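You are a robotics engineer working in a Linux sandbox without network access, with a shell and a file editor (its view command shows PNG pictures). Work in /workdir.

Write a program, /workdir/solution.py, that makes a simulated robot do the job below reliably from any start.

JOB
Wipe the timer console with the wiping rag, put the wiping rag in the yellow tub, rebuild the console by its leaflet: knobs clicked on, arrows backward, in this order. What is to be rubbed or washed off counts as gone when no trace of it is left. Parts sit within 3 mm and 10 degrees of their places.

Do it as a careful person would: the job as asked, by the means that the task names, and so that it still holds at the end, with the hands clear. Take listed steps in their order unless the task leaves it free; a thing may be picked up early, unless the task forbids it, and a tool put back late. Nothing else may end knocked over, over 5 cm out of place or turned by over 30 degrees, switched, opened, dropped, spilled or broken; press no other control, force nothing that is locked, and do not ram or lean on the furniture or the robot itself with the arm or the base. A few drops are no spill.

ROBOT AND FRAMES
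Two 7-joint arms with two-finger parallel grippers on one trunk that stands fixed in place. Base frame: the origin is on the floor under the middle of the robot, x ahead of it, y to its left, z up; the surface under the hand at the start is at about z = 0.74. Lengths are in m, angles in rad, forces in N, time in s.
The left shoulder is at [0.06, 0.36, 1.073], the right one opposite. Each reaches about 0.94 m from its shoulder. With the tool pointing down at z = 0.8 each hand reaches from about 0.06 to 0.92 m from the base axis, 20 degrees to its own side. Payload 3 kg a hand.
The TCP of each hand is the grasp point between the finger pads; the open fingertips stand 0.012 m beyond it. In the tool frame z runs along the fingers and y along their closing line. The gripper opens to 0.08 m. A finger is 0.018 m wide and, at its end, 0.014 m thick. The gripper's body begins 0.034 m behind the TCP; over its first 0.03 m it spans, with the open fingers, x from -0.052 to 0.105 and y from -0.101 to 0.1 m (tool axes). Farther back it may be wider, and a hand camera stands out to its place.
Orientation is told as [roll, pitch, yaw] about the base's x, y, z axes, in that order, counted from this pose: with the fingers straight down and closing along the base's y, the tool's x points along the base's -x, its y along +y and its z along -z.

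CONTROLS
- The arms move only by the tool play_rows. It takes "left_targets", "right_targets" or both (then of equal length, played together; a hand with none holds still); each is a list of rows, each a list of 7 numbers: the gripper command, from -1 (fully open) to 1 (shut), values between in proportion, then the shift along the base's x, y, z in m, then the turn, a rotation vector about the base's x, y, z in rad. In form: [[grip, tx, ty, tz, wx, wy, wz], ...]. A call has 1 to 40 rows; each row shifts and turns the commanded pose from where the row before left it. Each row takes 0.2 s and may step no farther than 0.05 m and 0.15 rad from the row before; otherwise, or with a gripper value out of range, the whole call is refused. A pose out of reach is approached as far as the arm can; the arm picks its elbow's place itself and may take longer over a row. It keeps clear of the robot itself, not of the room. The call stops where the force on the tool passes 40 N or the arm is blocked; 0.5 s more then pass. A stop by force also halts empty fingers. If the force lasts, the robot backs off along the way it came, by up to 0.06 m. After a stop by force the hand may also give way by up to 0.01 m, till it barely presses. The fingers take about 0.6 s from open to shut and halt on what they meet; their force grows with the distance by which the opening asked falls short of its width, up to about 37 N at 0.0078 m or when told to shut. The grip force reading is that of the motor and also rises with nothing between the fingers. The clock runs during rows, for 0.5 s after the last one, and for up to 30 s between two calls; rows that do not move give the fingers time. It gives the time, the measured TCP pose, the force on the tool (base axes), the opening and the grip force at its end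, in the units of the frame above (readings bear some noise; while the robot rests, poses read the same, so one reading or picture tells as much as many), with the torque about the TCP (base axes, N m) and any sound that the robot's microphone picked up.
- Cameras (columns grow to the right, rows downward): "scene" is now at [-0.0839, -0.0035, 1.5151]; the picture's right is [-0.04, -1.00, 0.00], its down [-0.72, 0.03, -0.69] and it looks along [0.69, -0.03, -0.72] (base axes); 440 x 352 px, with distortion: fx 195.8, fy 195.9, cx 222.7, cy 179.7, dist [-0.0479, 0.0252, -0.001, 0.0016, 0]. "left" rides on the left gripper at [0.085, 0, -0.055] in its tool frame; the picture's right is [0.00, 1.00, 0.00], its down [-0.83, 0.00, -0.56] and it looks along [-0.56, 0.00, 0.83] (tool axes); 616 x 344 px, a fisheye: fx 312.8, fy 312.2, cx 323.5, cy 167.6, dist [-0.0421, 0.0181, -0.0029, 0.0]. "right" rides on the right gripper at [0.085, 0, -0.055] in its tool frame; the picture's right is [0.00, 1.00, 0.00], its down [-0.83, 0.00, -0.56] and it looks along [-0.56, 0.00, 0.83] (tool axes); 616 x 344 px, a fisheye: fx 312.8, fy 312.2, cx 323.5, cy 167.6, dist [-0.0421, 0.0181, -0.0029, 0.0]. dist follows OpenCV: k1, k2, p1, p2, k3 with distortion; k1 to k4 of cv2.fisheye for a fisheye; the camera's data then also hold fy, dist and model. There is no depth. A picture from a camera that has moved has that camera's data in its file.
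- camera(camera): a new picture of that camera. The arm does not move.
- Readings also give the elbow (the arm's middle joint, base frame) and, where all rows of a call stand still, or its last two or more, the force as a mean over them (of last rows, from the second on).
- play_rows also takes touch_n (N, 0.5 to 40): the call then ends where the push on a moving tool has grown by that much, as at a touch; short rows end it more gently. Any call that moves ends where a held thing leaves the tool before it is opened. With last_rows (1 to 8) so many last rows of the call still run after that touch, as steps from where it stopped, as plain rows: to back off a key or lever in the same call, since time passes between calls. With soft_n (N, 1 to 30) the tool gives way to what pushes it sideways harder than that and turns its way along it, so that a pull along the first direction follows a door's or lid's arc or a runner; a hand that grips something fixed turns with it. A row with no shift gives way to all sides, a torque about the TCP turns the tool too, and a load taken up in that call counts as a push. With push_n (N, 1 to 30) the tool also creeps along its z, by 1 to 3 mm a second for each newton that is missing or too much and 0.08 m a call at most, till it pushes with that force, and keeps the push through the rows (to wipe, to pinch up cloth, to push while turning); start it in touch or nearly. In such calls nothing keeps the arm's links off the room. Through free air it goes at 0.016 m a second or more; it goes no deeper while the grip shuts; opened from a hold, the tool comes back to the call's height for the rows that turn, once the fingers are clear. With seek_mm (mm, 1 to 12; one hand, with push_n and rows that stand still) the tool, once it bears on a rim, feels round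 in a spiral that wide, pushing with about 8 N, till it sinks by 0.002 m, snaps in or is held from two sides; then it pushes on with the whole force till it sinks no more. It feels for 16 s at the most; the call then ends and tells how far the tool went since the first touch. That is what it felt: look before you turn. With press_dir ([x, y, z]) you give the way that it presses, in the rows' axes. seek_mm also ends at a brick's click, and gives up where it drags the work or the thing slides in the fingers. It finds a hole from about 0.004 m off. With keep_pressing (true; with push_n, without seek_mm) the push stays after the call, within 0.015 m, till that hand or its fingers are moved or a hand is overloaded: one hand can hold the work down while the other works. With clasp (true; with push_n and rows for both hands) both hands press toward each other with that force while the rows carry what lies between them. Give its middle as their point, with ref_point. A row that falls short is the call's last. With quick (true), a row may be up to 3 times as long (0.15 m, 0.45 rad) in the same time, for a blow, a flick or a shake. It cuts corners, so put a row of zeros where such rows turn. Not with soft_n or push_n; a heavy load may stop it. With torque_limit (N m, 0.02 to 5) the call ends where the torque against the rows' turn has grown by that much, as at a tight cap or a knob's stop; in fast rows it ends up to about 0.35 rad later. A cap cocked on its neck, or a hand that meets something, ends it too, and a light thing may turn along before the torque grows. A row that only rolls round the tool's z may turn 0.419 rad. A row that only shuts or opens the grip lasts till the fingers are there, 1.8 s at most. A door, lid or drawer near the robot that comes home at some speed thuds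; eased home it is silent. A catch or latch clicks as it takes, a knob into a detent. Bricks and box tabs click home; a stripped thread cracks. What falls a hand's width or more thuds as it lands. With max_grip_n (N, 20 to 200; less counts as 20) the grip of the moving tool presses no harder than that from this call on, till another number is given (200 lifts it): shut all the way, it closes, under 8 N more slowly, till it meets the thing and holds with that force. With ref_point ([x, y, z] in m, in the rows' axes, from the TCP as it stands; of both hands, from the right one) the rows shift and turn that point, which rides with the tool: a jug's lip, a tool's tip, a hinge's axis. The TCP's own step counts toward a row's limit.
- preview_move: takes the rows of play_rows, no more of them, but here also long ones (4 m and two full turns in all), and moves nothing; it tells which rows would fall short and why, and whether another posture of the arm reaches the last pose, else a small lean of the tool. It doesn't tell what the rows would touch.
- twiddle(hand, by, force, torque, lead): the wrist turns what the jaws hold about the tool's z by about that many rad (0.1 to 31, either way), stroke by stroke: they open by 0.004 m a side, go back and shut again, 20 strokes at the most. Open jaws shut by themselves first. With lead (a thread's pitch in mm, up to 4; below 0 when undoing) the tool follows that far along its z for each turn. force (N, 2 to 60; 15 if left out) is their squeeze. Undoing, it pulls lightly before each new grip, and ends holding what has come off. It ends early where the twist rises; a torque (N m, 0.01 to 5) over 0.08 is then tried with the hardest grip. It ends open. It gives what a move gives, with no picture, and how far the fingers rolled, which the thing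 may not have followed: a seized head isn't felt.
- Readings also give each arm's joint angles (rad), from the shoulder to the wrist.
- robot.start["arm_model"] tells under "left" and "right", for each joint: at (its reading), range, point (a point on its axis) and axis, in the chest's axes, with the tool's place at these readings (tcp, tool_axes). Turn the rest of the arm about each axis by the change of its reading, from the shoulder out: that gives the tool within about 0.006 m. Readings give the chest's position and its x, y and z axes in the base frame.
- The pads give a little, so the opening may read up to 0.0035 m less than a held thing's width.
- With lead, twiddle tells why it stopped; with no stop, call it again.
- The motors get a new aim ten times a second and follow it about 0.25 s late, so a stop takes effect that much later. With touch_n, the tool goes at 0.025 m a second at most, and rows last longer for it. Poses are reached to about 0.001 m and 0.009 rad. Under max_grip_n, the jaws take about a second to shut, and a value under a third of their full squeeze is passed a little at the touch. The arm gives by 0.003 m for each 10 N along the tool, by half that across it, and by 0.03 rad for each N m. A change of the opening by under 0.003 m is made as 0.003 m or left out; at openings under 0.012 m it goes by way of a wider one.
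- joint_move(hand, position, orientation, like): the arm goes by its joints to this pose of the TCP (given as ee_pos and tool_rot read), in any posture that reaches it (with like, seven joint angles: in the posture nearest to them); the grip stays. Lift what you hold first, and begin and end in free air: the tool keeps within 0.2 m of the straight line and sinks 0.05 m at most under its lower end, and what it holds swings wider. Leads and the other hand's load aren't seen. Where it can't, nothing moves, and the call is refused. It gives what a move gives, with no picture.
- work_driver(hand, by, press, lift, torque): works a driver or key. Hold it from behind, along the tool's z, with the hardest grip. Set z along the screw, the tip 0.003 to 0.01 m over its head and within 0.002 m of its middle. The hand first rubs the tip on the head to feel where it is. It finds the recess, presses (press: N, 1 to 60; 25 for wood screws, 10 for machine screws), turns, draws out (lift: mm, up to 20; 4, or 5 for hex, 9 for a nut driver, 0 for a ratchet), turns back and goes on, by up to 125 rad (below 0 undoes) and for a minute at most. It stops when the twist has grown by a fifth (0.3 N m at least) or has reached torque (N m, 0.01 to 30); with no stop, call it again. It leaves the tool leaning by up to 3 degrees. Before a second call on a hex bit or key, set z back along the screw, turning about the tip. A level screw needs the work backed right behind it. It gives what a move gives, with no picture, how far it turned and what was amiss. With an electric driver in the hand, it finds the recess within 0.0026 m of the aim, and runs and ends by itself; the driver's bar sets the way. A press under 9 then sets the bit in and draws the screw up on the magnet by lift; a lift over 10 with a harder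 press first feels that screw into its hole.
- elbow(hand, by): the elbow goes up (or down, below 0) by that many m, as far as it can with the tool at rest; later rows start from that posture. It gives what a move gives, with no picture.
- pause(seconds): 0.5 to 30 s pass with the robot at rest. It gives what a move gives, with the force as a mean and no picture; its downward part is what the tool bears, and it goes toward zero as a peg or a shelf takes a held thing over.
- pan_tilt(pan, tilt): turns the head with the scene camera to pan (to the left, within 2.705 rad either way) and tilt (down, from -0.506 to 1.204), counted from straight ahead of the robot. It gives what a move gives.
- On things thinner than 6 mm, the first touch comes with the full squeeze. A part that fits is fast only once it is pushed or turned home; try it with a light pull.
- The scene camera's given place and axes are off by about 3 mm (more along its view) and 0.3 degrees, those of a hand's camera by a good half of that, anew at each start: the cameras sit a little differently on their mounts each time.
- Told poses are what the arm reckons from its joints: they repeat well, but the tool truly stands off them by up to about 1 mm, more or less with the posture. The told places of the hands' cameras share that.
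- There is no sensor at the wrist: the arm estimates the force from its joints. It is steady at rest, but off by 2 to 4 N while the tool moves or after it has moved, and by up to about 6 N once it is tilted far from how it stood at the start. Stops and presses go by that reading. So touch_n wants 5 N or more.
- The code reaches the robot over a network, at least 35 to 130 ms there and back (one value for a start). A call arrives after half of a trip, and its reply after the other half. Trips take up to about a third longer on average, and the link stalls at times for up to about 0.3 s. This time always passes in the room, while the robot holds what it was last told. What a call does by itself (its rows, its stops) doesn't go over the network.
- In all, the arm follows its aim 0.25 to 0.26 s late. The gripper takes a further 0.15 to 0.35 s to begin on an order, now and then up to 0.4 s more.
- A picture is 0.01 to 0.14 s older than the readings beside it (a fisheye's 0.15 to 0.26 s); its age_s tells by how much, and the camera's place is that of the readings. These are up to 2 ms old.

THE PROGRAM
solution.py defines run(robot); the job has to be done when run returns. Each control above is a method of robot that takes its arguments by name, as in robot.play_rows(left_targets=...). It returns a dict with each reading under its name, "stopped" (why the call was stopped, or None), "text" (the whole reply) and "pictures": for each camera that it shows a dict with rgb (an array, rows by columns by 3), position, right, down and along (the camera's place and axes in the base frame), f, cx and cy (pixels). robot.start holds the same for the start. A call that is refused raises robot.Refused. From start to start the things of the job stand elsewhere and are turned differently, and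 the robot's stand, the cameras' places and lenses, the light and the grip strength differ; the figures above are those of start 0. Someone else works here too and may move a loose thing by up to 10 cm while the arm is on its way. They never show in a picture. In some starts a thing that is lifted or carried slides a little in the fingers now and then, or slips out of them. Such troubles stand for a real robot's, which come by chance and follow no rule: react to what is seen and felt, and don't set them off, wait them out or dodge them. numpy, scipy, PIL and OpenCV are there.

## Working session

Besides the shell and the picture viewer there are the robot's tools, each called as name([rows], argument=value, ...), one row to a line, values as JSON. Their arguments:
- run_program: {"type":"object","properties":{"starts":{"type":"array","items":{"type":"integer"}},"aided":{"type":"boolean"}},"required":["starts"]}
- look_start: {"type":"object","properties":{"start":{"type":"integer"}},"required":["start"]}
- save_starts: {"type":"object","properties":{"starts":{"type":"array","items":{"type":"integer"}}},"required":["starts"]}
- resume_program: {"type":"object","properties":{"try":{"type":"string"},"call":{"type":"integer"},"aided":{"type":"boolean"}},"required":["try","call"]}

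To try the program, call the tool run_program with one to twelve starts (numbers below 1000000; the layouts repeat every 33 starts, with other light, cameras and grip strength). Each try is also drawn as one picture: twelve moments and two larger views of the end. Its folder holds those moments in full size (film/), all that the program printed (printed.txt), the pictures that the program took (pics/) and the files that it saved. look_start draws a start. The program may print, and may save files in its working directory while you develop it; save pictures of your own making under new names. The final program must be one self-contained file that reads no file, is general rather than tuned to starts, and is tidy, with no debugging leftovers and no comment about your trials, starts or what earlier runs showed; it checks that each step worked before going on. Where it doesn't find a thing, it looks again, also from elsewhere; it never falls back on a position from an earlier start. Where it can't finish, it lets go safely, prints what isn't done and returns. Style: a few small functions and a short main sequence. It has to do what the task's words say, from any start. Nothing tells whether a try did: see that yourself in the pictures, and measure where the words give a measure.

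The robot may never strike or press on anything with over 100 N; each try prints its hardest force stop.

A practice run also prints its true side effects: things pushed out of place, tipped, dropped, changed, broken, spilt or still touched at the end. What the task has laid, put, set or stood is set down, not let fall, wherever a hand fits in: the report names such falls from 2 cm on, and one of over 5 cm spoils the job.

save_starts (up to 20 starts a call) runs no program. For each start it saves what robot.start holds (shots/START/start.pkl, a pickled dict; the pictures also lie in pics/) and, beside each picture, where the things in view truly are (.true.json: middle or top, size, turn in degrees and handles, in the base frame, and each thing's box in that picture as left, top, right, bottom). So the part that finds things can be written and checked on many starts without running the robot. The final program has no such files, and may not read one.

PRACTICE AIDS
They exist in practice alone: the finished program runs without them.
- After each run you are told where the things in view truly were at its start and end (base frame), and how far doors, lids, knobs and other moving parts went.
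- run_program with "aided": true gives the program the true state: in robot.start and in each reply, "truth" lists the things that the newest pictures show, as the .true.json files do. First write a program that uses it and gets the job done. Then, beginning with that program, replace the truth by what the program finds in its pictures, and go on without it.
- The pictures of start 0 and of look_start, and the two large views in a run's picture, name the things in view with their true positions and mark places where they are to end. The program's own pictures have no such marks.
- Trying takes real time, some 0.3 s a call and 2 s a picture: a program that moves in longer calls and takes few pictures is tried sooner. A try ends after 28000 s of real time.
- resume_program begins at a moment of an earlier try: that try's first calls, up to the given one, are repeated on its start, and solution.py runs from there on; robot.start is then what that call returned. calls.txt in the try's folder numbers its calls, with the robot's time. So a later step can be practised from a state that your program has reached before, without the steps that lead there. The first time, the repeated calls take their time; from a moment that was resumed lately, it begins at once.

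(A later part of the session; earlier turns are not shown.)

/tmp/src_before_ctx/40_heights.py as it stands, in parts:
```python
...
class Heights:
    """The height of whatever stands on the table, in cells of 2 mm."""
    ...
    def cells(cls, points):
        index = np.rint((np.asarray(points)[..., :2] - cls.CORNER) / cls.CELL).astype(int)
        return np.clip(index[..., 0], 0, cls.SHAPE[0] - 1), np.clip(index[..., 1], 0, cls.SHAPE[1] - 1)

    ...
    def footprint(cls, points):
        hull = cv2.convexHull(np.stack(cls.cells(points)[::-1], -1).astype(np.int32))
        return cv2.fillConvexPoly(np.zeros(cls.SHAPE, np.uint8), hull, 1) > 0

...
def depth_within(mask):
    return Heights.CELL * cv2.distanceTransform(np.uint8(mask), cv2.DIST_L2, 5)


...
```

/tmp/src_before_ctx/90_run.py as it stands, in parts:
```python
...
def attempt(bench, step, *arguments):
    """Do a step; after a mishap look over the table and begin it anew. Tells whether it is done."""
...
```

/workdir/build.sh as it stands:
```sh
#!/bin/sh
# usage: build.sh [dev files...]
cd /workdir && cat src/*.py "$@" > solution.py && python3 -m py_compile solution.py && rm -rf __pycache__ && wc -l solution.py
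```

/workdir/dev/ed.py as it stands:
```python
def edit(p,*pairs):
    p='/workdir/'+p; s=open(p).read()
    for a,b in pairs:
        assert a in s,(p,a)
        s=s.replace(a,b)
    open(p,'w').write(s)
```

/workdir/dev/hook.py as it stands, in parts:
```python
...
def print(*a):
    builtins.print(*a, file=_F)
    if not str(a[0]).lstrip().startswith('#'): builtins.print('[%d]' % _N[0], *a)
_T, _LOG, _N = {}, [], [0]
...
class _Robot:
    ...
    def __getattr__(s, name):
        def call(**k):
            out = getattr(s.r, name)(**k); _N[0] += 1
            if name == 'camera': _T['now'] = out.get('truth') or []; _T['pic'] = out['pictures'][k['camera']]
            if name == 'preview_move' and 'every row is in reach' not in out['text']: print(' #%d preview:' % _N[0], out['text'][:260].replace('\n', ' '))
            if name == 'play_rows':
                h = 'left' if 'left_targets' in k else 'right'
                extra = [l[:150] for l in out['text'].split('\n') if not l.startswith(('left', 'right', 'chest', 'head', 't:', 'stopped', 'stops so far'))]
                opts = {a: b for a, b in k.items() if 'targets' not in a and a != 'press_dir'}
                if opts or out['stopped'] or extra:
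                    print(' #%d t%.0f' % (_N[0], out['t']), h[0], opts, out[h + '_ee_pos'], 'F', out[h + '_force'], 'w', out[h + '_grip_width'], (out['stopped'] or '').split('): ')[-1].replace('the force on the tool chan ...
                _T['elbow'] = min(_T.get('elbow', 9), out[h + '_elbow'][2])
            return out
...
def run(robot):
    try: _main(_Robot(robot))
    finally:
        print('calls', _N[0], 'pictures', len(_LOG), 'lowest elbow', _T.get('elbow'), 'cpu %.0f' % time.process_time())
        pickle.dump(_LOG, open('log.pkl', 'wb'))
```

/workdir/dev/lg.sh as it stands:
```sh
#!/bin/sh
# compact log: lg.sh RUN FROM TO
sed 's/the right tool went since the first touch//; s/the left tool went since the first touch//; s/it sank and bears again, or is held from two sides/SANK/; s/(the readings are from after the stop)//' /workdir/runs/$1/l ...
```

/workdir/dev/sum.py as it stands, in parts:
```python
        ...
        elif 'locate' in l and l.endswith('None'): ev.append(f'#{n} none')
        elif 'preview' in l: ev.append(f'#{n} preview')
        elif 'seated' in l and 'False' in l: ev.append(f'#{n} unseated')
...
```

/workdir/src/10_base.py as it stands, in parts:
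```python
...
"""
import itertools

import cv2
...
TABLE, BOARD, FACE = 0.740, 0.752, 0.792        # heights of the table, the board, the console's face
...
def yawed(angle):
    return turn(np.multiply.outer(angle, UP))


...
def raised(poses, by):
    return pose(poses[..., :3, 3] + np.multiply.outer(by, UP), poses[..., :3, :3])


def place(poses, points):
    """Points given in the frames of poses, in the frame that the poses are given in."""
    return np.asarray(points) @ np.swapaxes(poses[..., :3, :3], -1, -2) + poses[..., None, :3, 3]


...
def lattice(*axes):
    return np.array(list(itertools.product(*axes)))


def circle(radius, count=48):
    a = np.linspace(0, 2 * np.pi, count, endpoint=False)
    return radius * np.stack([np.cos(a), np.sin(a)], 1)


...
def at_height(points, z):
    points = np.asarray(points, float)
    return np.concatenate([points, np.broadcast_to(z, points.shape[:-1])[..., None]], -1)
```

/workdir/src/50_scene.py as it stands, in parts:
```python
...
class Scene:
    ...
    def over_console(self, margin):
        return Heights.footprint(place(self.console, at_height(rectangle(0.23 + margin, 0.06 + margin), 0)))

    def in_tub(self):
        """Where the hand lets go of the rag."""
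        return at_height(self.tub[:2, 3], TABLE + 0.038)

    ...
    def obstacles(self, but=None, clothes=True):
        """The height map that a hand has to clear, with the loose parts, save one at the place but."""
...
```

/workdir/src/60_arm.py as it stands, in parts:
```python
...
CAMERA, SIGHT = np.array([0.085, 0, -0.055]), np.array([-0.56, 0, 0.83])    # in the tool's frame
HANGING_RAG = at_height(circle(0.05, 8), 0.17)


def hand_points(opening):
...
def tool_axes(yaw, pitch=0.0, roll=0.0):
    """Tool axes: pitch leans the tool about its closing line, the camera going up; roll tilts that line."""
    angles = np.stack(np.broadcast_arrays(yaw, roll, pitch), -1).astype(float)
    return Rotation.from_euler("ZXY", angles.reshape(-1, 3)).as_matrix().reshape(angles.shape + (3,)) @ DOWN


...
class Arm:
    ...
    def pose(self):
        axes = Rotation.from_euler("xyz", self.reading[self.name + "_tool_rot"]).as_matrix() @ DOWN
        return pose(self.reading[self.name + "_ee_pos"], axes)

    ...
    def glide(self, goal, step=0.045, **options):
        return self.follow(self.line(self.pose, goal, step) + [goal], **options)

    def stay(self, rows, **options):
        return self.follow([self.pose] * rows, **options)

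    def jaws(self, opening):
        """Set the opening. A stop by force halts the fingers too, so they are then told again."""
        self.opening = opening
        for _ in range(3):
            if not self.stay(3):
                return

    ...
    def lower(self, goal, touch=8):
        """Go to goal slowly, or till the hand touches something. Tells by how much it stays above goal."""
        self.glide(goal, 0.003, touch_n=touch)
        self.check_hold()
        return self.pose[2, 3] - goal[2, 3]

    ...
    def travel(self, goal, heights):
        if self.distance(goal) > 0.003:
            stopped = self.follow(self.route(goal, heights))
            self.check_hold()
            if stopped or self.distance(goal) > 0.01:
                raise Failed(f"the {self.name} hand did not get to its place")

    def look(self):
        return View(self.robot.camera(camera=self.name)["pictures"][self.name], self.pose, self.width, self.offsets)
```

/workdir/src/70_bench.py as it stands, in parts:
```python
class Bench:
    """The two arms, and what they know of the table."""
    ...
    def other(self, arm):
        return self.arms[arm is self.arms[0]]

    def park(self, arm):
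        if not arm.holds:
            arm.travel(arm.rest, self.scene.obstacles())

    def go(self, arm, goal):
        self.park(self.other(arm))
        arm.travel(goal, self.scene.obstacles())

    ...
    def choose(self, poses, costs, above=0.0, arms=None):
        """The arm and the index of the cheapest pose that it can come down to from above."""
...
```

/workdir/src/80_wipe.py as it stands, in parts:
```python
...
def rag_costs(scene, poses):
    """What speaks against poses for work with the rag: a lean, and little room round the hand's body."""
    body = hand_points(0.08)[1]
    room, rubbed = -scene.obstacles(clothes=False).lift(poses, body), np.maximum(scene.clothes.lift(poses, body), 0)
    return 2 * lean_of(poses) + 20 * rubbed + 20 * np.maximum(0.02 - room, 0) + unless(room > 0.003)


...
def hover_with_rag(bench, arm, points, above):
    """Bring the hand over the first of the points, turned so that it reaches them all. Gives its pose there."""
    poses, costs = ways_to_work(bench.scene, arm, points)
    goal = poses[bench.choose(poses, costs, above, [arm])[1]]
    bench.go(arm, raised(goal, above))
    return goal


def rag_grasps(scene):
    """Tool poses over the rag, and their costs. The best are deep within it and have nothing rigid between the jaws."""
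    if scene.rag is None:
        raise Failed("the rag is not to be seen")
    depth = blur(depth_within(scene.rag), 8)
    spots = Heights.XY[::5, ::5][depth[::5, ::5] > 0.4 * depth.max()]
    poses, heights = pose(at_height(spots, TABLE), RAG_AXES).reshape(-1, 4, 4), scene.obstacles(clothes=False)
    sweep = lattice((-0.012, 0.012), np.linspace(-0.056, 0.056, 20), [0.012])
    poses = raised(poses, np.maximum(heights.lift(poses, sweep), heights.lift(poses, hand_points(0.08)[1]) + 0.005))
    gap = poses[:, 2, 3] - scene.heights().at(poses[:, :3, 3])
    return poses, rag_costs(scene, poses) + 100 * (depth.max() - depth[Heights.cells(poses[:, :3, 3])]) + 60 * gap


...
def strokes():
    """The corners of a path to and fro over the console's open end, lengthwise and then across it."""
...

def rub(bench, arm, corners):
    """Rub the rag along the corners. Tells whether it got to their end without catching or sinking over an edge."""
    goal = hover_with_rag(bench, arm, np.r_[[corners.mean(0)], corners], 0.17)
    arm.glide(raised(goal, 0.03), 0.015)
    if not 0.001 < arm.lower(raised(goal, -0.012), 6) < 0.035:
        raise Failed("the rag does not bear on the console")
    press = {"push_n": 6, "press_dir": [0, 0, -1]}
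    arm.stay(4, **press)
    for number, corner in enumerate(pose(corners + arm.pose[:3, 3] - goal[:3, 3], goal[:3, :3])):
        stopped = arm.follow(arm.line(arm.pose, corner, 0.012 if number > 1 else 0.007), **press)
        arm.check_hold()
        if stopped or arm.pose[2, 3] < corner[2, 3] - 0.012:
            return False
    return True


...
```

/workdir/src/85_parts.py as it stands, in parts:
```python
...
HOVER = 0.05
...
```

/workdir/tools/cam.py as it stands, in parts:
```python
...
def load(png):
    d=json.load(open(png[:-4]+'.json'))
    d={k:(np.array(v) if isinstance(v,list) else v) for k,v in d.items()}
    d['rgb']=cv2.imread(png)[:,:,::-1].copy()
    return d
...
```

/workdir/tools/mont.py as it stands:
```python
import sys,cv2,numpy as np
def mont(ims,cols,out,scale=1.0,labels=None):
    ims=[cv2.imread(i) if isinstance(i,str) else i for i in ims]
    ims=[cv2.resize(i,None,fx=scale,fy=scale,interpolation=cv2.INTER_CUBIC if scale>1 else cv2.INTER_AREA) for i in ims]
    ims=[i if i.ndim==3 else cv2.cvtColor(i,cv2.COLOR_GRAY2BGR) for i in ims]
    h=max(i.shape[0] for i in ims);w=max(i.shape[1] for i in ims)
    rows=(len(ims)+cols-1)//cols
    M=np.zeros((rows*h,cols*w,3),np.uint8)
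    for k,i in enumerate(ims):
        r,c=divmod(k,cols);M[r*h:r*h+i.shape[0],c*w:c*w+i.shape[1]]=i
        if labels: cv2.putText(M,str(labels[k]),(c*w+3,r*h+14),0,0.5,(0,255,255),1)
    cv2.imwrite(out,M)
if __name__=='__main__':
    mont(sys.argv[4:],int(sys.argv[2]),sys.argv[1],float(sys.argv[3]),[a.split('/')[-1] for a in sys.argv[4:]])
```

```bash
cd /workdir; ls runs/031_start248; sed -n 85,182p runs/031_start248/calls.txt | cut -c1-160; python3 - <<'E'
import pickle,glob
s=pickle.load(open(sorted(glob.glob('shots/*/start.pkl'))[0],'rb'))
m=s['arm_model']['left']
print(m)
print(s['left_joint angles'], s['right_joint angles'])
E
```

```text
calls.txt
film
film.png
log.pkl
log.txt
pics
printed.txt
solution.py
85 173.9 s play_rows
86 175.5 s play_rows
87 176.9 s play_rows
88 178.6 s play_rows
89 180.4 s play_rows
90 180.5 s camera
91 183.4 s play_rows
92 183.6 s camera
93 186.3 s play_rows
94 186.4 s camera
95 188.9 s play_rows
96 189.0 s camera
97 192.1 s play_rows
98 195.2 s play_rows
99 195.3 s camera
100 198.1 s play_rows
101 198.2 s camera
102 203.7 s play_rows
103 203.8 s preview_move
104 207.4 s play_rows
105 207.5 s camera
106 208.2 s preview_move
107 210.4 s play_rows
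108 210.5 s camera
109 211.2 s preview_move
110 212.3 s play_rows
111 213.5 s play_rows
112 214.5 s play_rows
113 217.3 s play_rows
114 219.4 s play_rows
115 224.1 s play_rows
116 224.2 s camera
117 225.9 s play_rows
118 228.5 s play_rows
119 230.5 s play_rows
120 231.9 s play_rows
121 233.5 s play_rows
122 233.7 s camera
123 234.1 s preview_move
124 236.6 s play_rows
125 236.7 s camera
126 244.2 s play_rows
127 244.3 s preview_move
128 248.8 s play_rows
129 248.9 s camera
130 249.6 s preview_move
131 249.7 s preview_move
132 249.9 s preview_move
133 250.0 s preview_move
134 253.0 s play_rows
135 254.2 s play_rows
136 255.3 s play_rows
137 258.3 s play_rows
138 259.9 s play_rows
139 262.4 s play_rows
140 262.6 s preview_move
141 265.0 s play_rows
142 266.2 s play_rows
143 267.9 s play_rows
144 269.6 s play_rows
145 271.0 s play_rows
146 272.6 s play_rows
147 276.0 s play_rows
148 276.1 s camera
149 278.1 s play_rows
150 278.2 s camera
151 280.3 s play_rows
152 282.7 s play_rows
153 282.8 s camera
154 285.3 s play_rows
155 285.4 s camera
156 287.7 s play_rows
157 287.9 s camera
158 293.4 s play_rows
159 293.6 s preview_move
160 296.6 s play_rows
161 296.7 s camera
162 297.3 s preview_move
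163 299.9 s play_rows
164 300.0 s camera
165 300.7 s preview_move
166 302.0 s play_rows
167 303.2 s play_rows
168 306.2 s play_rows
169 308.3 s play_rows
170 311.3 s play_rows
171 311.4 s preview_move
172 311.6 s preview_move
173 311.7 s preview_move
174 311.8 s preview_move
175 312.0 s preview_move
176 316.5 s play_rows
177 318.1 s play_rows
178 319.5 s play_rows
179 321.2 s play_rows
180 324.9 s play_rows
181 325.0 s camera
182 327.0 s play_rows
{'at': [0.37978, -0.02286, 0.11432, 2.1382, 0.00087, 1.02643, 0.49236], 'range': [[-2.86234, 2.86234], [-1.72788, 1.72788], [-2.86234, 2.86234], [0.10472, 3.03687], [-2.86234, 2.86234], [-0.57596, 3.12414], [-3.64774, 2.07694]], 'point': [[0.06, 0.36, 0.0], [0.06, 0.36, 0.0], [0.0533, 0.3627, 0.3159], [0.1259, 0.3236, 0.3178], [0.4529, 0.1479, 0.1894], [0.4529, 0.1479, 0.1894], [0.5304, 0.1064, 0.0824]], 'axis': [[0.0, 0.0, -1.0], [0.3707, 0.9288, 0.0], [0.0212, -0.0085, -0.9997], [0.4741, 0.8804, 0.0026], [-0.7537, 0.4043, 0.5181], [0.4737, 0.8807, 0.0018], [-0.0006, -0.0017, 1.0]], 'slides': [False, False, False, False, False, False, False], 'tcp': [0.5305, 0.1065, -0.0176], 'tool_axes': [[-1.0, 0.0012, -0.0006], [0.0012, 1.0, 0.0017], [0.0006, 0.0017, -1.0]]}
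[0.38, -0.023, 0.113, 2.138, 0.002, 1.026, 0.492] [-0.005, -0.195, 0.063, 2.402, 0.016, 0.935, 0.047]
```

View /workdir/runs/031_start248/film.png

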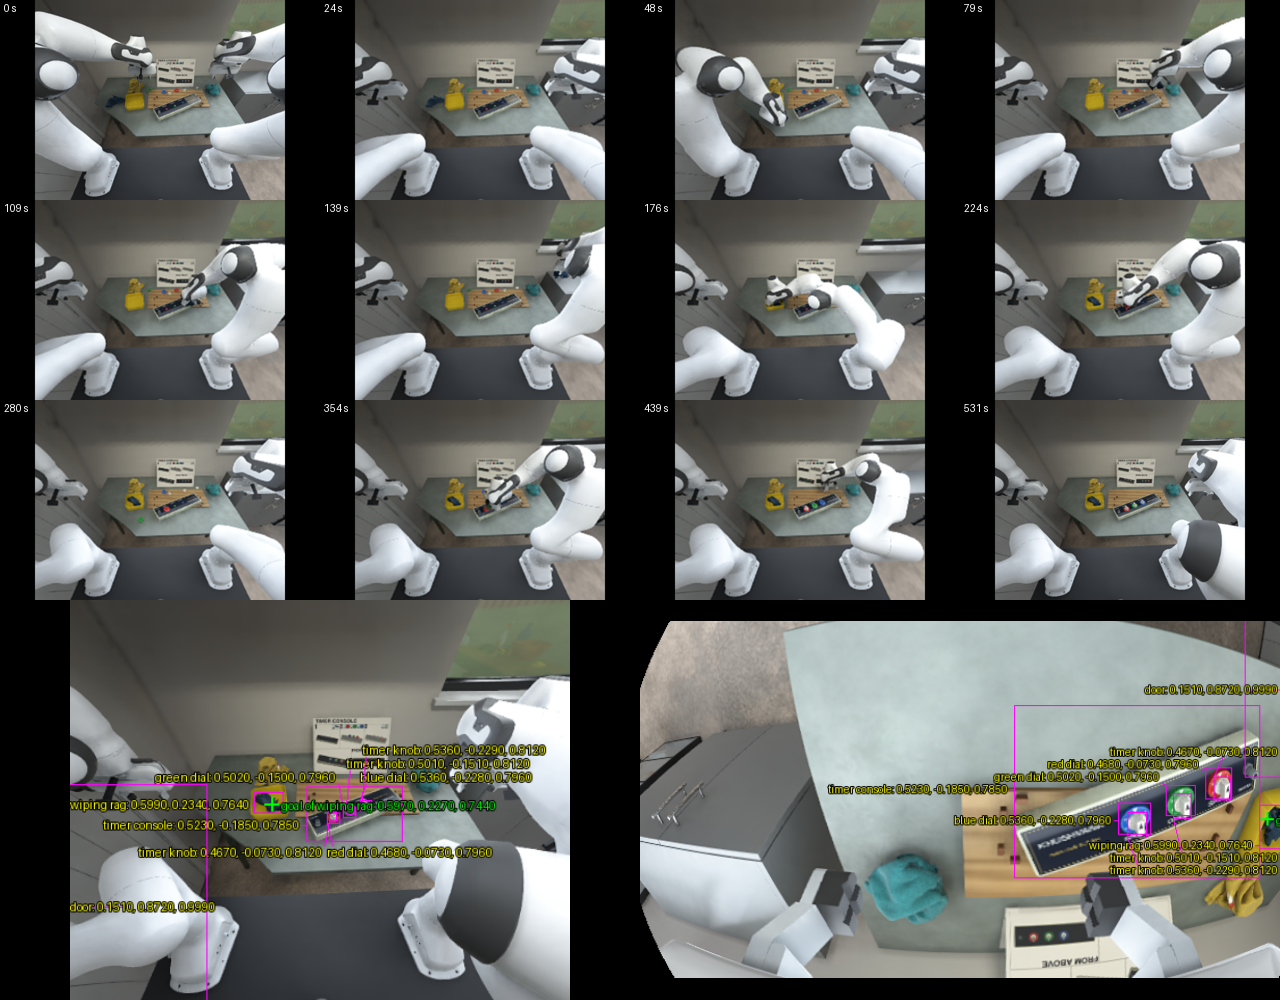

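```bash
cd /workdir; cat > dev/t_post.py <<'E'

def _main(robot):
    bench = Bench(robot)
    for arm in bench.arms: builtins.print(arm.name, np.round(arm.pose[:3,3],3), arm.reading[arm.name+'_joint angles'], arm.reading[arm.name+'_elbow'])
    arm = bench.arms[1]
    for goal in (raised(arm.pose,0.2), arm.rest):
        arm.glide(goal); builtins.print(np.round(arm.pose[:3,3],3), arm.reading[arm.name+'_joint angles'], arm.reading[arm.name+'_elbow'])
    r = robot.joint_move(hand='left', position=arm.pose[:3,3].tolist(), orientation=arm.reading['left_tool_rot'], like=[0,-0.5,0,2.6,0,1.0,0])
    builtins.print(r['text'])
E
./build.sh dev/hook.py dev/t_post.py
```

```text
1451 solution.py
```

resume_program(try="031_start248", call=129)

```text
start 248: the program ran to its end; ended at 257 s after 3 calls; force stops 0; side effects: none; picture: runs/032_start248/film.png
truly, at the start (base frame, m): wiping rag middle [0.62, 0.422, 0.756], its own corners [[0.69, 0.397, 0.742], [0.693, 0.475, 0.755], [0.551, 0.444, 0.741], [0.644, 0.431, 0.76]], 23% lying open; timer console middle [0.52, -0.186, 0.785], turned 114.0 degrees; rag tub top [0.597, 0.227, 0.744], turned -81.0 degrees; blue dial middle [0.731, -0.067, 0.756], turned 2.0 degrees; green dial middle [0.768, 0.092, 0.756], turned 131.0 degrees; red dial middle [0.755, -0.208, 0.756], turned -21.0 degrees; timer knob middle [0.703, -0.126, 0.763], turned 175.0 degrees; timer knob middle [0.747, -0.293, 0.763], turned -8.0 degrees; timer knob middle [0.786, -0.446, 0.758], turned -28.0 degrees; yellow tub middle [0.597, 0.227, 0.767], turned -81.0 degrees; yellow t-shirt middle [0.826, 0.256, 0.775], its own corners (two of the hem, then the upper outer ends) [[0.922, 0.27, 0.742], [0.835, 0.29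, 0.742], [0.75, 0.323, 0.741], [0.865, 0.169, 0.741]], the middle of its top edge [0.74, 0.206, 0.749], 22% lying open; teal t-shirt middle [0.739, -0.608, 0.769], its own corners (two of the hem, then the upper outer ends) [[0.793, -0.592, 0.741], [0.781, -0.655, 0.741], [0.747, -0.708, 0.742], [0.694, -0.592, 0.741]], the middle of its top edge [0.744, -0.662, 0.767], 21% lying open; console parts board middle [0.645, -0.2, 0.753], turned -90.0 degrees
truly, at the end (base frame, m): wiping rag middle [0.599, 0.234, 0.764], its own corners [[0.587, 0.173, 0.745], [0.633, 0.191, 0.755], [0.62, 0.268, 0.747], [0.608, 0.192, 0.783]], 17% lying open; timer console middle [0.52, -0.186, 0.785], turned 114.0 degrees; rag tub top [0.597, 0.227, 0.744], turned -81.0 degrees; blue dial middle [0.731, -0.067, 0.756], turned 2.0 degrees; green dial middle [0.77, 0.094, 0.755], turned 131.0 degrees; red dial middle [0.464, -0.074, 0.796], turned 115.0 degrees; timer knob middle [0.703, -0.126, 0.763], turned 175.0 degrees; timer knob middle [0.747, -0.293, 0.763], turned -8.0 degrees; timer knob middle [0.786, -0.446, 0.758], turned -28.0 degrees; door middle [0.151, 0.872, 0.999], turned to 0.0 degrees (shut 0.0, open 100.0)
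truly, parts that move: door turns from 0 (shut) to 100 (open) degrees: 0 at the start, 0 to 0 on the way, 0 at the end
right [ 0.331 -0.481  1.1  ] [-0.353, -0.848, -0.054, 2.724, -0.047, 1.265, -0.38] [-0.113, -0.3009, 1.3439]
left [0.775 0.099 0.816] [2.857, -1.592, -1.695, 0.967, -1.271, 1.45, 0.806] [0.3861, 0.3701, 1.056]
[0.775 0.1   0.944] [2.862, -1.421, -1.628, 0.944, -1.171, 1.604, 0.827] [0.3839, 0.367, 1.115]
[0.329 0.48  1.099] [0.845, -1.457, -0.82, 2.637, -0.845, 1.798, 0.473] [-0.099, 0.6299, 1.165]
t: 256.7
left_ee_pos: [0.3295, 0.4798, 1.0986]
left_tool_rot: [-0.002, -0.005, 0.002]
left_force: [-2.4, 0.8, -2.0]
left_ft_torque: [-0.12, -0.24, 0.09]
left_grip_width: 0.0798
left_finger_force: 0.1
left_joint angles: [-0.262, -0.866, -0.134, 2.733, -0.105, 1.265, -0.316]
left_elbow: [-0.1239, 0.3221, 1.3399]
right_ee_pos: [0.331, -0.4803, 1.1001]
right_tool_rot: [-0.003, 0.002, 0.005]
right_force: [1.4, 2.0, -0.8]
right_ft_torque: [-0.13, 0.06, 0.08]
right_grip_width: 0.0796
right_finger_force: 0.1
right_joint angles: [-0.351, -0.85, -0.054, 2.724, -0.047, 1.267, -0.379]
right_elbow: [-0.113, -0.3007, 1.3429]
chest position: [0.0003, -0.0002, 1.073]
chest axes: [[1.0, 0.0, 0.0], [0.0, 1.0, 0.0], [0.0, 0.0, 1.0]]
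head pan, tilt: [-0.037, 0.85]
[3] calls 3 pictures 0 lowest elbow 1.115 cpu 1
```

```bash
cd /workdir; cat dev/t_rub.py; cat dev/t_snag.py | head -40; cat tools/pics.py; dev/lg.sh 031_start223 38 58 200
```

```text
def _con(robot):
    r = robot.camera(camera='scene'); t = [t for t in r['truth'] if t['name'] == 'timer console'][0]
    return t['centre'], t['yaw'], t['tilt']
def _main(robot):
    arm = Arm(robot, 'left'); arm.opening = 0.0; arm.holds = 'rag'
    C = np.array(_C)
    corners = place(C, strokes()); start = arm.pose
    ends = [start, *pose(corners - corners.mean(0) + start[:3, 3], start[:3, :3])]
    print('start', _tool(start), _con(robot))
    arm.stay(4, push_n=6, press_dir=[0, 0, -1])
    for number, (a, b) in enumerate(zip(ends, ends[1:])):
        dz = arm.pose[2, 3] - a[2, 3]
        s = arm.follow([raised(p, dz) for p in arm.line(a, b, 0.012 if number > 1 else 0.007)], push_n=6, press_dir=[0, 0, -1])
        print(number, np.round(np.linalg.inv(C) @ arm.pose[:, 3], 3)[:3], arm.reading['left_force'], _con(robot), s or '')
        if arm.pose[2, 3] < b[2, 3] - 0.01: break
_C = [[-0.55868, -0.82624, -0.0721, 0.49558], [0.82848, -0.56002, -0.002, -0.08437], [-0.03872, -0.06085, 0.9974, 0.79107], [0.0, 0.0, 0.0, 1.0]]

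def _state(L, tag):
    L.look()
    t = [t for t in _T['now'] if t['name'] == 'wiping rag']
    print(tag, [(q.get('centre'), q.get('top_z')) for q in t])
    return t and t[0].get('top_z', 0) > 0.86
def _main(robot):
    b = Bench(robot); R, L = b.arms
    low = raised(L.pose, 0.828 - L.pose[2, 3]); high = raised(low, 0.10)
    def twist():
        for a in (1.2, -1.2, 0): L.glide(low @ pose([0, 0, 0], yawed(a)))
    def roll():
        mid = raised(low, 0.04); L.glide(mid)
        for a in (0.7, -0.7, 0): L.glide(mid @ pose([0, 0, 0], turn([a, 0, 0])))
    def pitch():
        mid = raised(low, 0.03); L.glide(mid)
        for a in (0.6, -0.5, 0): L.glide(mid @ pose([0, 0, 0], turn([0, a, 0])))
    def shake():
        L.follow([raised(low, z) for z in (0.1, 0, 0.1, 0, 0.1, 0, 0)], quick=True)
    def flick():
        L.follow([low @ pose([0, y, 0]) for y in (0.03, -0.03, 0.03, -0.03, 0.03, -0.03, 0, 0)], quick=True)
    def nothing(): pass
    for name in ORDER:
        L.glide(low, 0.02); locals()[name](); L.glide(high, 0.02)
        if not _state(L, name): break
import sys,glob,os; sys.path.insert(0,'/workdir/tools')
from mont import *
run=sys.argv[1]
if run=='last': run=sorted(glob.glob('/workdir/runs/*'))[-1]
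elif not os.path.isdir(run): run=glob.glob(f'/workdir/runs/{int(run):03d}_*')[0]
fs=[f for f in sorted(glob.glob(run+'/pics/*.png')) if not os.path.basename(f).startswith('000')]
a=int(sys.argv[2]) if len(sys.argv)>2 else 0; b=int(sys.argv[3]) if len(sys.argv)>3 else 99999
fs=[f for f in fs if a<=int(os.path.basename(f).split('_')[0])<=b]
cols=int(sys.argv[4]) if len(sys.argv)>4 else 3
fs=fs[:cols*cols*2]
mont([cv2.imread(f)[::-1,::-1] if 'scene' not in f else cv2.imread(f) for f in fs],cols,sys.argv[5] if len(sys.argv)>5 else '/workdir/v/p.png',3/cols,[os.path.basename(f) for f in fs])
print(run,len(fs))
 #38 t70 r {'touch_n': 6} [0.4707, -0.1008, 0.7525] F [-2.4, 0.1, 4.2] w 0.0799 
#39 GRIP right rag [0.4705, -0.1009, 0.7525] yaw 75 pitch 0 roll -0 w 0.0088 slant 180
 #43 t82 r {'touch_n': 6} [0.6879, -0.1523, 0.8045] F [-0.3, -0.9, 2.7] w 0.0085 TOUCH
 #44 t84 r {'push_n': 6} [0.6881, -0.1522, 0.8042] F [-1.0, -1.1, 5.8] w 0.0088 
 #45 t87 r {'push_n': 6} [0.6479, -0.0923, 0.8045] F [0.1, -2.5, 5.4] w 0.0088 
 #46 t91 r {'push_n': 6} [0.6474, -0.2134, 0.8044] F [-0.8, 2.8, 4.8] w 0.0085 
 #47 t92 r {'push_n': 6} [0.6633, -0.2149, 0.8042] F [-5.4, 2.3, 6.9] w 0.0075 
 #48 t95 r {'push_n': 6} [0.664, -0.0924, 0.8042] F [-4.0, -3.6, 6.0] w 0.0078 
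 #49 t96 r {'push_n': 6} [0.6782, -0.0909, 0.8044] F [-6.6, -1.8, 7.2] w 0.0075 
 #50 t98 r {'push_n': 6} [0.6821, -0.213, 0.8045] F [0.1, 4.1, 6.9] w 0.0078 
 #51 t99 r {'push_n': 6} [0.6955, -0.2155, 0.8043] F [-3.7, 1.1, 7.0] w 0.0078 
 #52 t102 r {'push_n': 6} [0.6963, -0.0912, 0.8044] F [-0.2, -1.2, 4.7] w 0.0078 
 #53 t103 r {'push_n': 6} [0.712, -0.0902, 0.8044] F [-4.1, 1.2, 6.9] w 0.0078 
 #54 t104 r {'push_n': 6} [0.7115, -0.0907, 0.8047] F [-1.2, 1.7, 3.3] w 0.0078 the force on the tool passed its limit at 40 N 
#58 console [0.391] [0.694, -0.297, 0.792] yaw -90 tilt 0 | err [2.0, 0.6, 0.0] yaw 0 truetilt 0
#58 dusty 4
mount: the knob slipped out of the hand
Done.
calls 293 pictures 52 lowest elbow 1.0179 cpu 29
```

```bash
cd /workdir; cat > dev/t_land.py <<'E'

def _main(robot):
    arm = Arm(robot, 'right'); arm.opening = 0.0; arm.holds = 'rag'
    r = robot.camera(camera='scene'); t = [t for t in r['truth'] if t['name'] == 'timer console'][0]
    C = pose([*t['centre'][:2], FACE], yawed(np.radians(t['yaw'])))
    mid = place(C, strokes()).mean(0)
    arm.glide(raised(arm.pose, 0.25)); 
    goal = pose(mid, tool_axes(np.radians(60)))
    arm.glide(raised(goal, 0.17))
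    for off in ([0,0,0],[0,.05,0],[0,0,0],[0,-.05,0],[.05,0,0],[0,0,0],[0,.08,0]):
        a = goal @ pose(off)
        arm.glide(raised(a, 0.17), 0.03); arm.glide(raised(a, 0.05), 0.015)
        arm.glide(raised(goal, 0.012), 0.01)
        arm.lower(raised(goal, -0.012), 6)
        arm.stay(4, push_n=6, press_dir=[0,0,-1])
        builtins.print(off, 'gap %.1f' % (arm.pose[2,3]*1000-804), arm.width)
        arm.glide(raised(goal, 0.17), 0.03)
E
./build.sh dev/hook.py dev/t_land.py
```

```text
1459 solution.py
```

resume_program(try="031_start223", call=39, aided=true)

```text
start 223: the program ran to its end; ended at 154 s after 45 calls; force stops 0; side effects: wiping rag is still touched; picture: runs/033_start223/film.png
truly, at the start (base frame, m): wiping rag middle [0.72, 0.322, 0.756], its own corners [[0.79, 0.297, 0.742], [0.793, 0.375, 0.755], [0.651, 0.344, 0.741], [0.744, 0.332, 0.76]], 23% lying open; timer console middle [0.69, -0.3, 0.785], turned -90.0 degrees; rag tub top [0.68, 0.126, 0.744], turned -77.0 degrees; blue dial middle [0.823, -0.15, 0.756], turned -55.0 degrees; green dial middle [0.871, -0.016, 0.756], turned 16.0 degrees; red dial middle [0.865, -0.374, 0.756], turned 119.0 degrees; timer knob middle [0.791, -0.268, 0.763], turned 122.0 degrees; timer knob middle [0.822, -0.481, 0.763], turned -150.0 degrees; timer knob middle [0.804, -0.567, 0.763], turned 53.0 degrees; console parts board middle [0.745, -0.3, 0.753], turned -90.0 degrees; yellow tub middle [0.68, 0.126, 0.767], turned -77.0 degrees
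truly, at the end (base frame, m): wiping rag middle [0.692, -0.146, 0.977], its own corners [[0.696, -0.192, 0.957], [0.73, -0.152, 0.967], [0.72, -0.147, 0.914], [0.693, -0.145, 0.977]], 13% lying open; timer console middle [0.69, -0.3, 0.785], turned -90.0 degrees; rag tub top [0.68, 0.126, 0.744], turned -77.0 degrees; blue dial middle [0.823, -0.15, 0.756], turned -55.0 degrees; green dial middle [0.871, -0.016, 0.756], turned 16.0 degrees; red dial middle [0.865, -0.374, 0.756], turned 119.0 degrees; timer knob middle [0.791, -0.268, 0.763], turned 122.0 degrees; timer knob middle [0.822, -0.481, 0.763], turned -150.0 degrees; timer knob middle [0.804, -0.567, 0.763], turned 53.0 degrees; console parts board middle [0.745, -0.3, 0.753], turned -90.0 degrees; door middle [0.25, 0.772, 0.999], turned to 0.0 degrees (shut 0.0, open 100.0); yellow tub middle [0.68, 0.126, 0.767], turned -77.0 degrees; console leaflet middle [1.026, -0.305, 0.873], turned -89.0 degrees; yellow t-shirt middle [0.926, 0.156, 0.775], its own corners (two of the hem, then the upper outer ends) [[1.021, 0.17, 0.742], [0.935, 0.19, 0.742], [0.849, 0.223, 0.741], [0.965, 0.069, 0.741]], the middle of its top edge [0.84, 0.106, 0.749], 22% lying open
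truly, parts that move: door turns from 0 (shut) to 100 (open) degrees: 0 at the start, 0 to 0 on the way, 0 at the end
[0, 0, 0] gap 0.5 0.0075
[0, 0.05, 0] gap 0.5 0.0075
[0, 0, 0] gap 1.1 0.0075
[0, -0.05, 0] gap 0.2 0.0075
[0.05, 0, 0] gap 0.7 0.0075
[0, 0, 0] gap 0.6 0.0075
[0, 0.08, 0] gap 0.5 0.0075
[45] calls 45 pictures 0 lowest elbow 1.2549 cpu 1
```

resume_program(try="031_start252", call=41, aided=true)

```text
start 252: the program ran to its end; ended at 159 s after 45 calls; force stops 0; side effects: wiping rag is still touched; picture: runs/034_start252/film.png
truly, at the start (base frame, m): wiping rag middle [0.62, 0.522, 0.756], its own corners [[0.69, 0.497, 0.742], [0.693, 0.575, 0.755], [0.551, 0.544, 0.741], [0.644, 0.532, 0.76]], 23% lying open; timer console middle [0.497, -0.083, 0.784], turned 124.0 degrees; rag tub top [0.589, 0.325, 0.744], turned -74.0 degrees; blue dial middle [0.78, 0.057, 0.755], turned 11.0 degrees; green dial middle [0.782, 0.203, 0.753], turned -144.0 degrees; red dial middle [0.726, -0.143, 0.756], turned -173.0 degrees; timer knob middle [0.752, -0.057, 0.763], turned 54.0 degrees; timer knob middle [0.74, -0.275, 0.763], turned -10.0 degrees; timer knob middle [0.79, -0.33, 0.757], turned -48.0 degrees; teal t-shirt middle [0.739, -0.508, 0.769], its own corners (two of the hem, then the upper outer ends) [[0.794, -0.492, 0.741], [0.781, -0.555, 0.741], [0.747, -0.608, 0.742], [0.694, -0.492, 0.741]], the middle of its top edge [0.744, -0.562, 0.767], 21% lying open; console parts board middle [0.645, -0.1, 0.753], turned -90.0 degrees; yellow tub middle [0.589, 0.325, 0.767], turned -74.0 degrees
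truly, at the end (base frame, m): wiping rag middle [0.565, -0.222, 0.952], its own corners [[0.521, -0.221, 0.834], [0.616, -0.224, 0.896], [0.578, -0.21, 0.964], [0.583, -0.265, 0.972]], 16% lying open; timer console middle [0.491, -0.082, 0.784], turned 121.0 degrees; rag tub top [0.589, 0.325, 0.744], turned -74.0 degrees; blue dial middle [0.78, 0.057, 0.755], turned 11.0 degrees; green dial middle [0.782, 0.203, 0.753], turned -144.0 degrees; red dial middle [0.726, -0.143, 0.756], turned -173.0 degrees; timer knob middle [0.752, -0.057, 0.763], turned 54.0 degrees; timer knob middle [0.74, -0.275, 0.763], turned -10.0 degrees; timer knob middle [0.79, -0.33, 0.757], turned -48.0 degrees; console parts board middle [0.645, -0.1, 0.753], turned -90.0 degrees; console leaflet middle [0.934, -0.12, 0.873], turned -91.0 degrees; teal t-shirt middle [0.739, -0.508, 0.769], its own corners (two of the hem, then the upper outer ends) [[0.794, -0.492, 0.741], [0.781, -0.555, 0.741], [0.747, -0.608, 0.742], [0.694, -0.492, 0.741]], the middle of its top edge [0.744, -0.562, 0.767], 21% lying open
[0, 0, 0] gap 0.7 0.0058
[0, 0.05, 0] gap 0.6 0.0058
[0, 0, 0] gap 0.4 0.006
[0, -0.05, 0] gap 0.5 0.0058
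[0.05, 0, 0] gap 0.6 0.0043
[0, 0, 0] gap 0.4 0.0043
[0, 0.08, 0] gap 0.3 0.0043
[45] calls 45 pictures 0 lowest elbow 1.3199 cpu 1
```

```bash
cd /workdir; ls runs/033_start223/film runs/031_start223/pics | head -60; python3 - <<'E'
import sys; sys.path.insert(0,'tools')
from mont import *
import glob,cv2
fs=['runs/031_start223/pics/'+f for f in sorted(__import__('os').listdir('runs/031_start223/pics')) if f.endswith('png') and 13<=int(f[:3])<=37]
print(fs)
ims=[cv2.imread(f) for f in fs]
a=cv2.imread('runs/033_start223/film.png'); print(a.shape)
ims.append(cv2.resize(a[620:980,640:1280],(616,344)))
a=cv2.imread('runs/034_start252/film.png')
ims.append(cv2.resize(a[620:980,640:1280],(616,344)))
mont(ims,3,'v/p.png',0.8,[f[-14:] for f in fs]+['223 end','252 end'])
E
```

```text
runs/031_start223/pics:
000_left.json
000_left.png
000_right.json
000_right.png
000_scene.json
000_scene.png
003_left.json
003_left.png
006_left.json
006_left.png
009_right.json
009_right.png
012_right.json
012_right.png
014_right.json
014_right.png
019_left.json
019_left.png
038_left.json
038_left.png
043_right.json
043_right.png
074_left.json
074_left.png
077_left.json
077_left.png
081_left.json
081_left.png
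125_left.json
125_left.png
130_right.json
130_right.png
140_right.json
140_right.png
142_right.json
142_right.png
144_right.json
144_right.png
146_right.json
146_right.png
150_left.json
150_left.png
152_left.json
152_left.png
157_right.json
157_right.png
160_right.json
160_right.png
168_right.json
168_right.png
174_right.json
174_right.png
178_right.json
178_right.png
181_right.json
181_right.png
197_right.json
197_right.png
200_right.json
['runs/031_start223/pics/014_right.png', 'runs/031_start223/pics/019_left.png']
(1000, 1280, 3)
```

View /workdir/v/p.png

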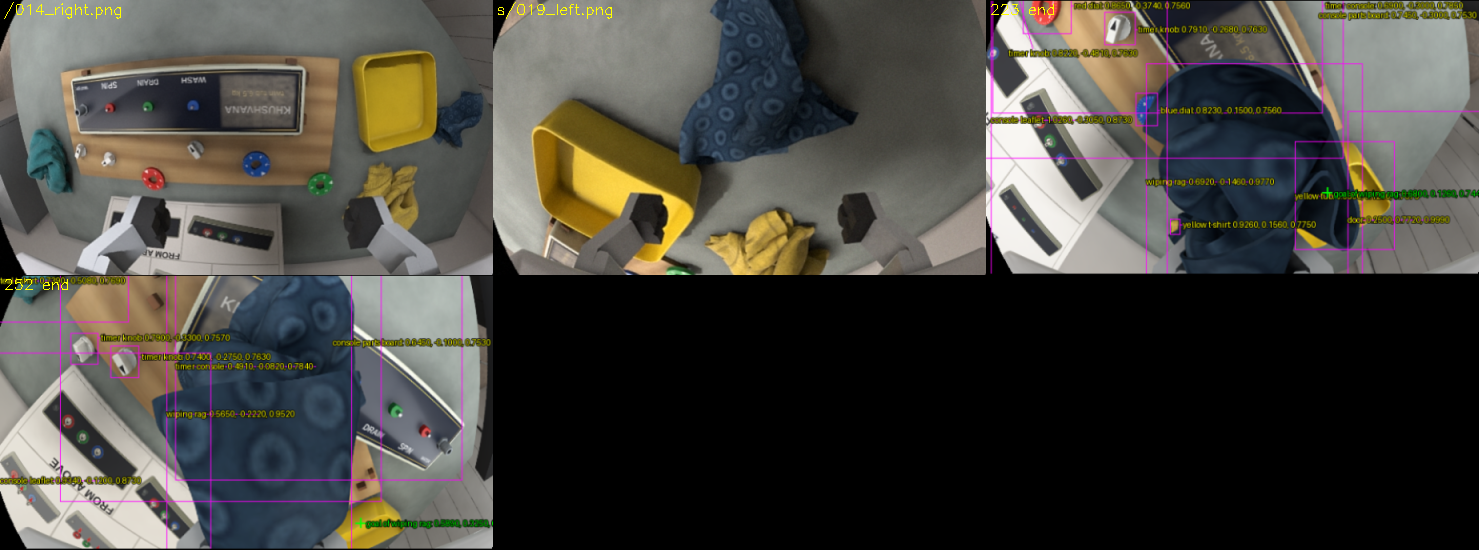

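```bash
cd /workdir; python3 - <<'E'
import sys; sys.path.insert(0,'tools'); sys.path.insert(0,'dev')
from mont import *
import glob,cv2,pickle,numpy as np
ims=[];names=[]
for run in ['031_start223','031_start252','031_start219','031_start229','031_start208','031_start215']:
    L=pickle.load(open(f'runs/{run}/log.pkl','rb'))
    for e in L:
        if 28<=e['n']<=39 and e['hand']=='right':
            last=e
    ims.append(last['pic']['rgb'][:,:,::-1].copy()); names.append(run+' %d'%last['n'])
    print(run,last['n'],np.round(last['tool'][:3,3],3),[(t.get('centre'),t.get('top_z'),t.get('size')) for t in last['truth'] if t['name']=='wiping rag'])
mont(ims,3,'v/p.png',0.8,names)
E
```

```text
031_start223 34 [ 0.46  -0.1    0.872] [([0.466, -0.091, 0.758], 0.79, None)]
031_start252 37 [ 0.43  -0.25   0.872] [([0.413, -0.273, 0.759], 0.796, None)]
031_start219 37 [ 0.421 -0.25   0.873] [([0.403, -0.276, 0.759], 0.794, None)]
031_start229 37 [ 0.48  -0.07   0.872] [([0.468, -0.093, 0.758], 0.792, None)]
031_start208 37 [ 0.471 -0.07   0.872] [([0.464, -0.086, 0.758], 0.792, None)]
031_start215 34 [0.4   0.15  0.872] [([0.4, 0.161, 0.758], 0.794, None)]
```

View /workdir/v/p.png

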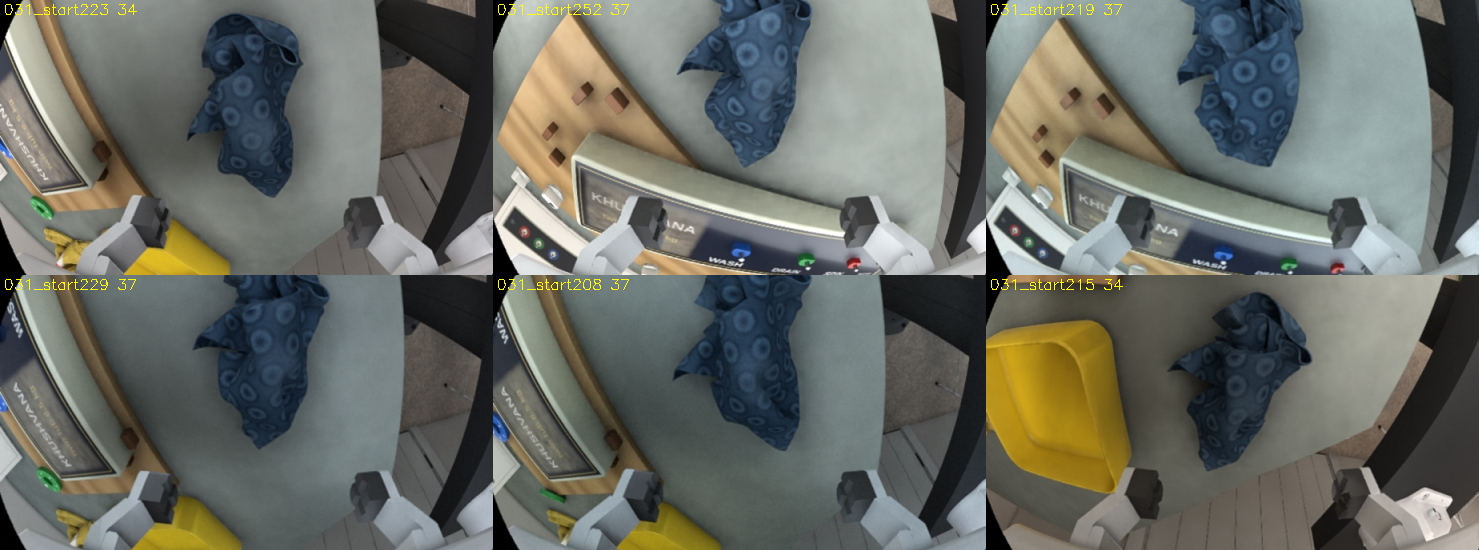

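```bash
cd /workdir; python3 - <<'E'
import sys; sys.path.insert(0,'dev')
from ed import edit
edit('src/80_wipe.py',
('''    """Tool poses over the rag, and their costs. The best are deep within it and have nothing rigid between the jaws."""
''','''    """Tool poses over the rag, and their costs.

    The best are deep within it, have nothing rigid between the jaws, and have cloth under both fingertips.
    """
'''),
('''    return poses, rag_costs(scene, poses) + 100 * (depth.max() - depth[Heights.cells(poses[:, :3, 3])]) + 60 * gap
''','''    tips = depth_within(scene.rag)[Heights.cells(place(poses, lattice([0], (-0.047, 0.047), [0.012])))]
    return poses, (rag_costs(scene, poses) + 100 * (depth.max() - depth[Heights.cells(poses[:, :3, 3])]) + 60 * gap
                   + 60 * np.maximum(0.012 - tips, 0).sum(1))
'''),
('''def rub(bench, arm, corners):
''','''def hold_console(bench, arm):
    """Press the console down with the free hand, astride between its red and its green boss and leaning away."""
    axes = np.concatenate([tool_axes(yaw, np.radians([25, 35]) * way) for yaw, way in ((0, -1), (np.pi, 1))])
    poses = bench.scene.console @ pose([0.09, 0, 0.015], axes)
    goal = poses[bench.choose(poses, 0, HOVER, [arm])[1]]
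    bench.go(arm, raised(goal, HOVER))
    arm.jaws(0.06)
    arm.lower(raised(goal, -0.008))
    arm.stay(6, push_n=20, press_dir=[0, 0, -1], keep_pressing=True)


def rub(bench, arm, corners):
'''),
('''    goal = hover_with_rag(bench, arm, np.r_[[corners.mean(0)], corners], 0.17)
    arm.glide(raised(goal, 0.03), 0.015)
''','''    goal = hover_with_rag(bench, arm, np.r_[[corners.mean(0)], corners], 0.17)
    if bench.scene.is_loose():
        hold_console(bench, bench.other(arm))
    arm.glide(raised(goal, 0.03), 0.015)
'''))
edit('src/50_scene.py',
('''    def in_tub(self):
''','''    def is_loose(self):
        """Whether the console stands out over the board's edge, and so is not between its cleats."""
        return Heights.footprint(self.board)[self.over_console(0)].mean() < 0.9

    def in_tub(self):
'''))
E
python3 - <<'E'
import sys; sys.path.insert(0,'/workdir/dev')
import numpy as np
exec(''.join(open(f).read() for f in sorted(__import__('glob').glob('/workdir/src/*.py'))))
for yaw,p in ((0,-.5),(0,.5),(np.pi,.5),(np.pi,-.5)):
    A=tool_axes(yaw,p); print(yaw,p,'wrist',np.round(-0.2*A[:,2],3),'camera',np.round(A@CAMERA,3))
E
```

```text
0 -0.5 wrist [-0.096 -0.     0.176] camera [-0.101  0.     0.008]
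0 0.5 wrist [ 0.096 -0.     0.176] camera [-0.048  0.     0.089]
3.141592653589793 0.5 wrist [-0.096  0.     0.176] camera [ 0.048 -0.     0.089]
3.141592653589793 -0.5 wrist [ 0.096 -0.     0.176] camera [ 0.101 -0.     0.008]
```

```bash
cd /workdir; python3 - <<'E'
import sys; sys.path.insert(0,'dev')
from ed import edit
edit('src/80_wipe.py',
('''    """Press the console down with the free hand, astride between its red and its green boss and leaning away."""
    axes = np.concatenate([tool_axes(yaw, np.radians([25, 35]) * way) for yaw, way in ((0, -1), (np.pi, 1))])
    poses = bench.scene.console @ pose([0.09, 0, 0.015], axes)
''','''    """Press the console's other end down with the free hand, which leans away from the one that wipes."""
    poses = bench.scene.console @ pose([0.16, 0, 0.014], tool_axes([0, np.pi], [0.3, -0.2]))
'''),
('push_n=20, press_dir','push_n=24, press_dir'))
edit('src/60_arm.py',
('''HANGING_RAG = at_height(circle(0.05, 8), 0.17)
''','''HANGING_RAG = at_height(circle(0.05, 8), 0.17)
UPRIGHT = [0, -0.85, 0, 2.7, 0, 1.25, 0]                                    # the joints of an arm at rest
'''),
('''    def look(self):
''','''    def unwind(self):
        """Over many moves the elbow drifts to the side, till the shoulder is at its limit. Bring it back up."""
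        if abs(self.reading[self.name + "_joint angles"][2]) > 0.4:
            with contextlib.suppress(self.robot.Refused):
                self.reading = self.robot.joint_move(hand=self.name, position=self.reading[self.name + "_ee_pos"],
                                                     orientation=self.reading[self.name + "_tool_rot"], like=UPRIGHT)

    def look(self):
'''))
edit('src/10_base.py',('import itertools\n','import contextlib\nimport itertools\n'))
edit('src/70_bench.py',
('''            arm.travel(arm.rest, self.scene.obstacles())
''','''            arm.travel(arm.rest, self.scene.obstacles())
            arm.unwind()
'''))
edit('dev/hook.py',
('''            if name == 'play_rows':
''','''            if name == 'joint_move': print(' #%d UNWIND' % _N[0], k['hand'], _T.get('q' + k['hand']), '->', out[k['hand'] + '_joint angles'], out['stopped'])
            for h in ('left', 'right'):
                if h + '_joint angles' in out: _T['q' + h] = out[h + '_joint angles']; _T['q1'] = max(_T.get('q1', 0), abs(_T['q' + h][0]))
            if name == 'play_rows':
'''),
("'cpu %.0f' % time.process_time())","'q1', _T.get('q1'), 'cpu %.0f' % time.process_time())"))
edit('dev/sum.py',("        elif 'preview' in l:","        elif 'UNWIND' in l: ev.append(f'#{n} unwind')\n        elif 'preview' in l:"))
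E
cat > dev/t_wipe.py <<'E'

def _main(robot):
    bench = Bench(robot)
    for step in (Bench.survey, wipe):
        attempt(bench, step)
    builtins.print('loose', bench.scene.is_loose(), Heights.footprint(bench.scene.board)[bench.scene.over_console(0)].mean())
E
awk 'length>120{print FILENAME": "FNR}' src/*.py; ./build.sh dev/hook.py dev/t_wipe.py
```

```text
1482 solution.py
```

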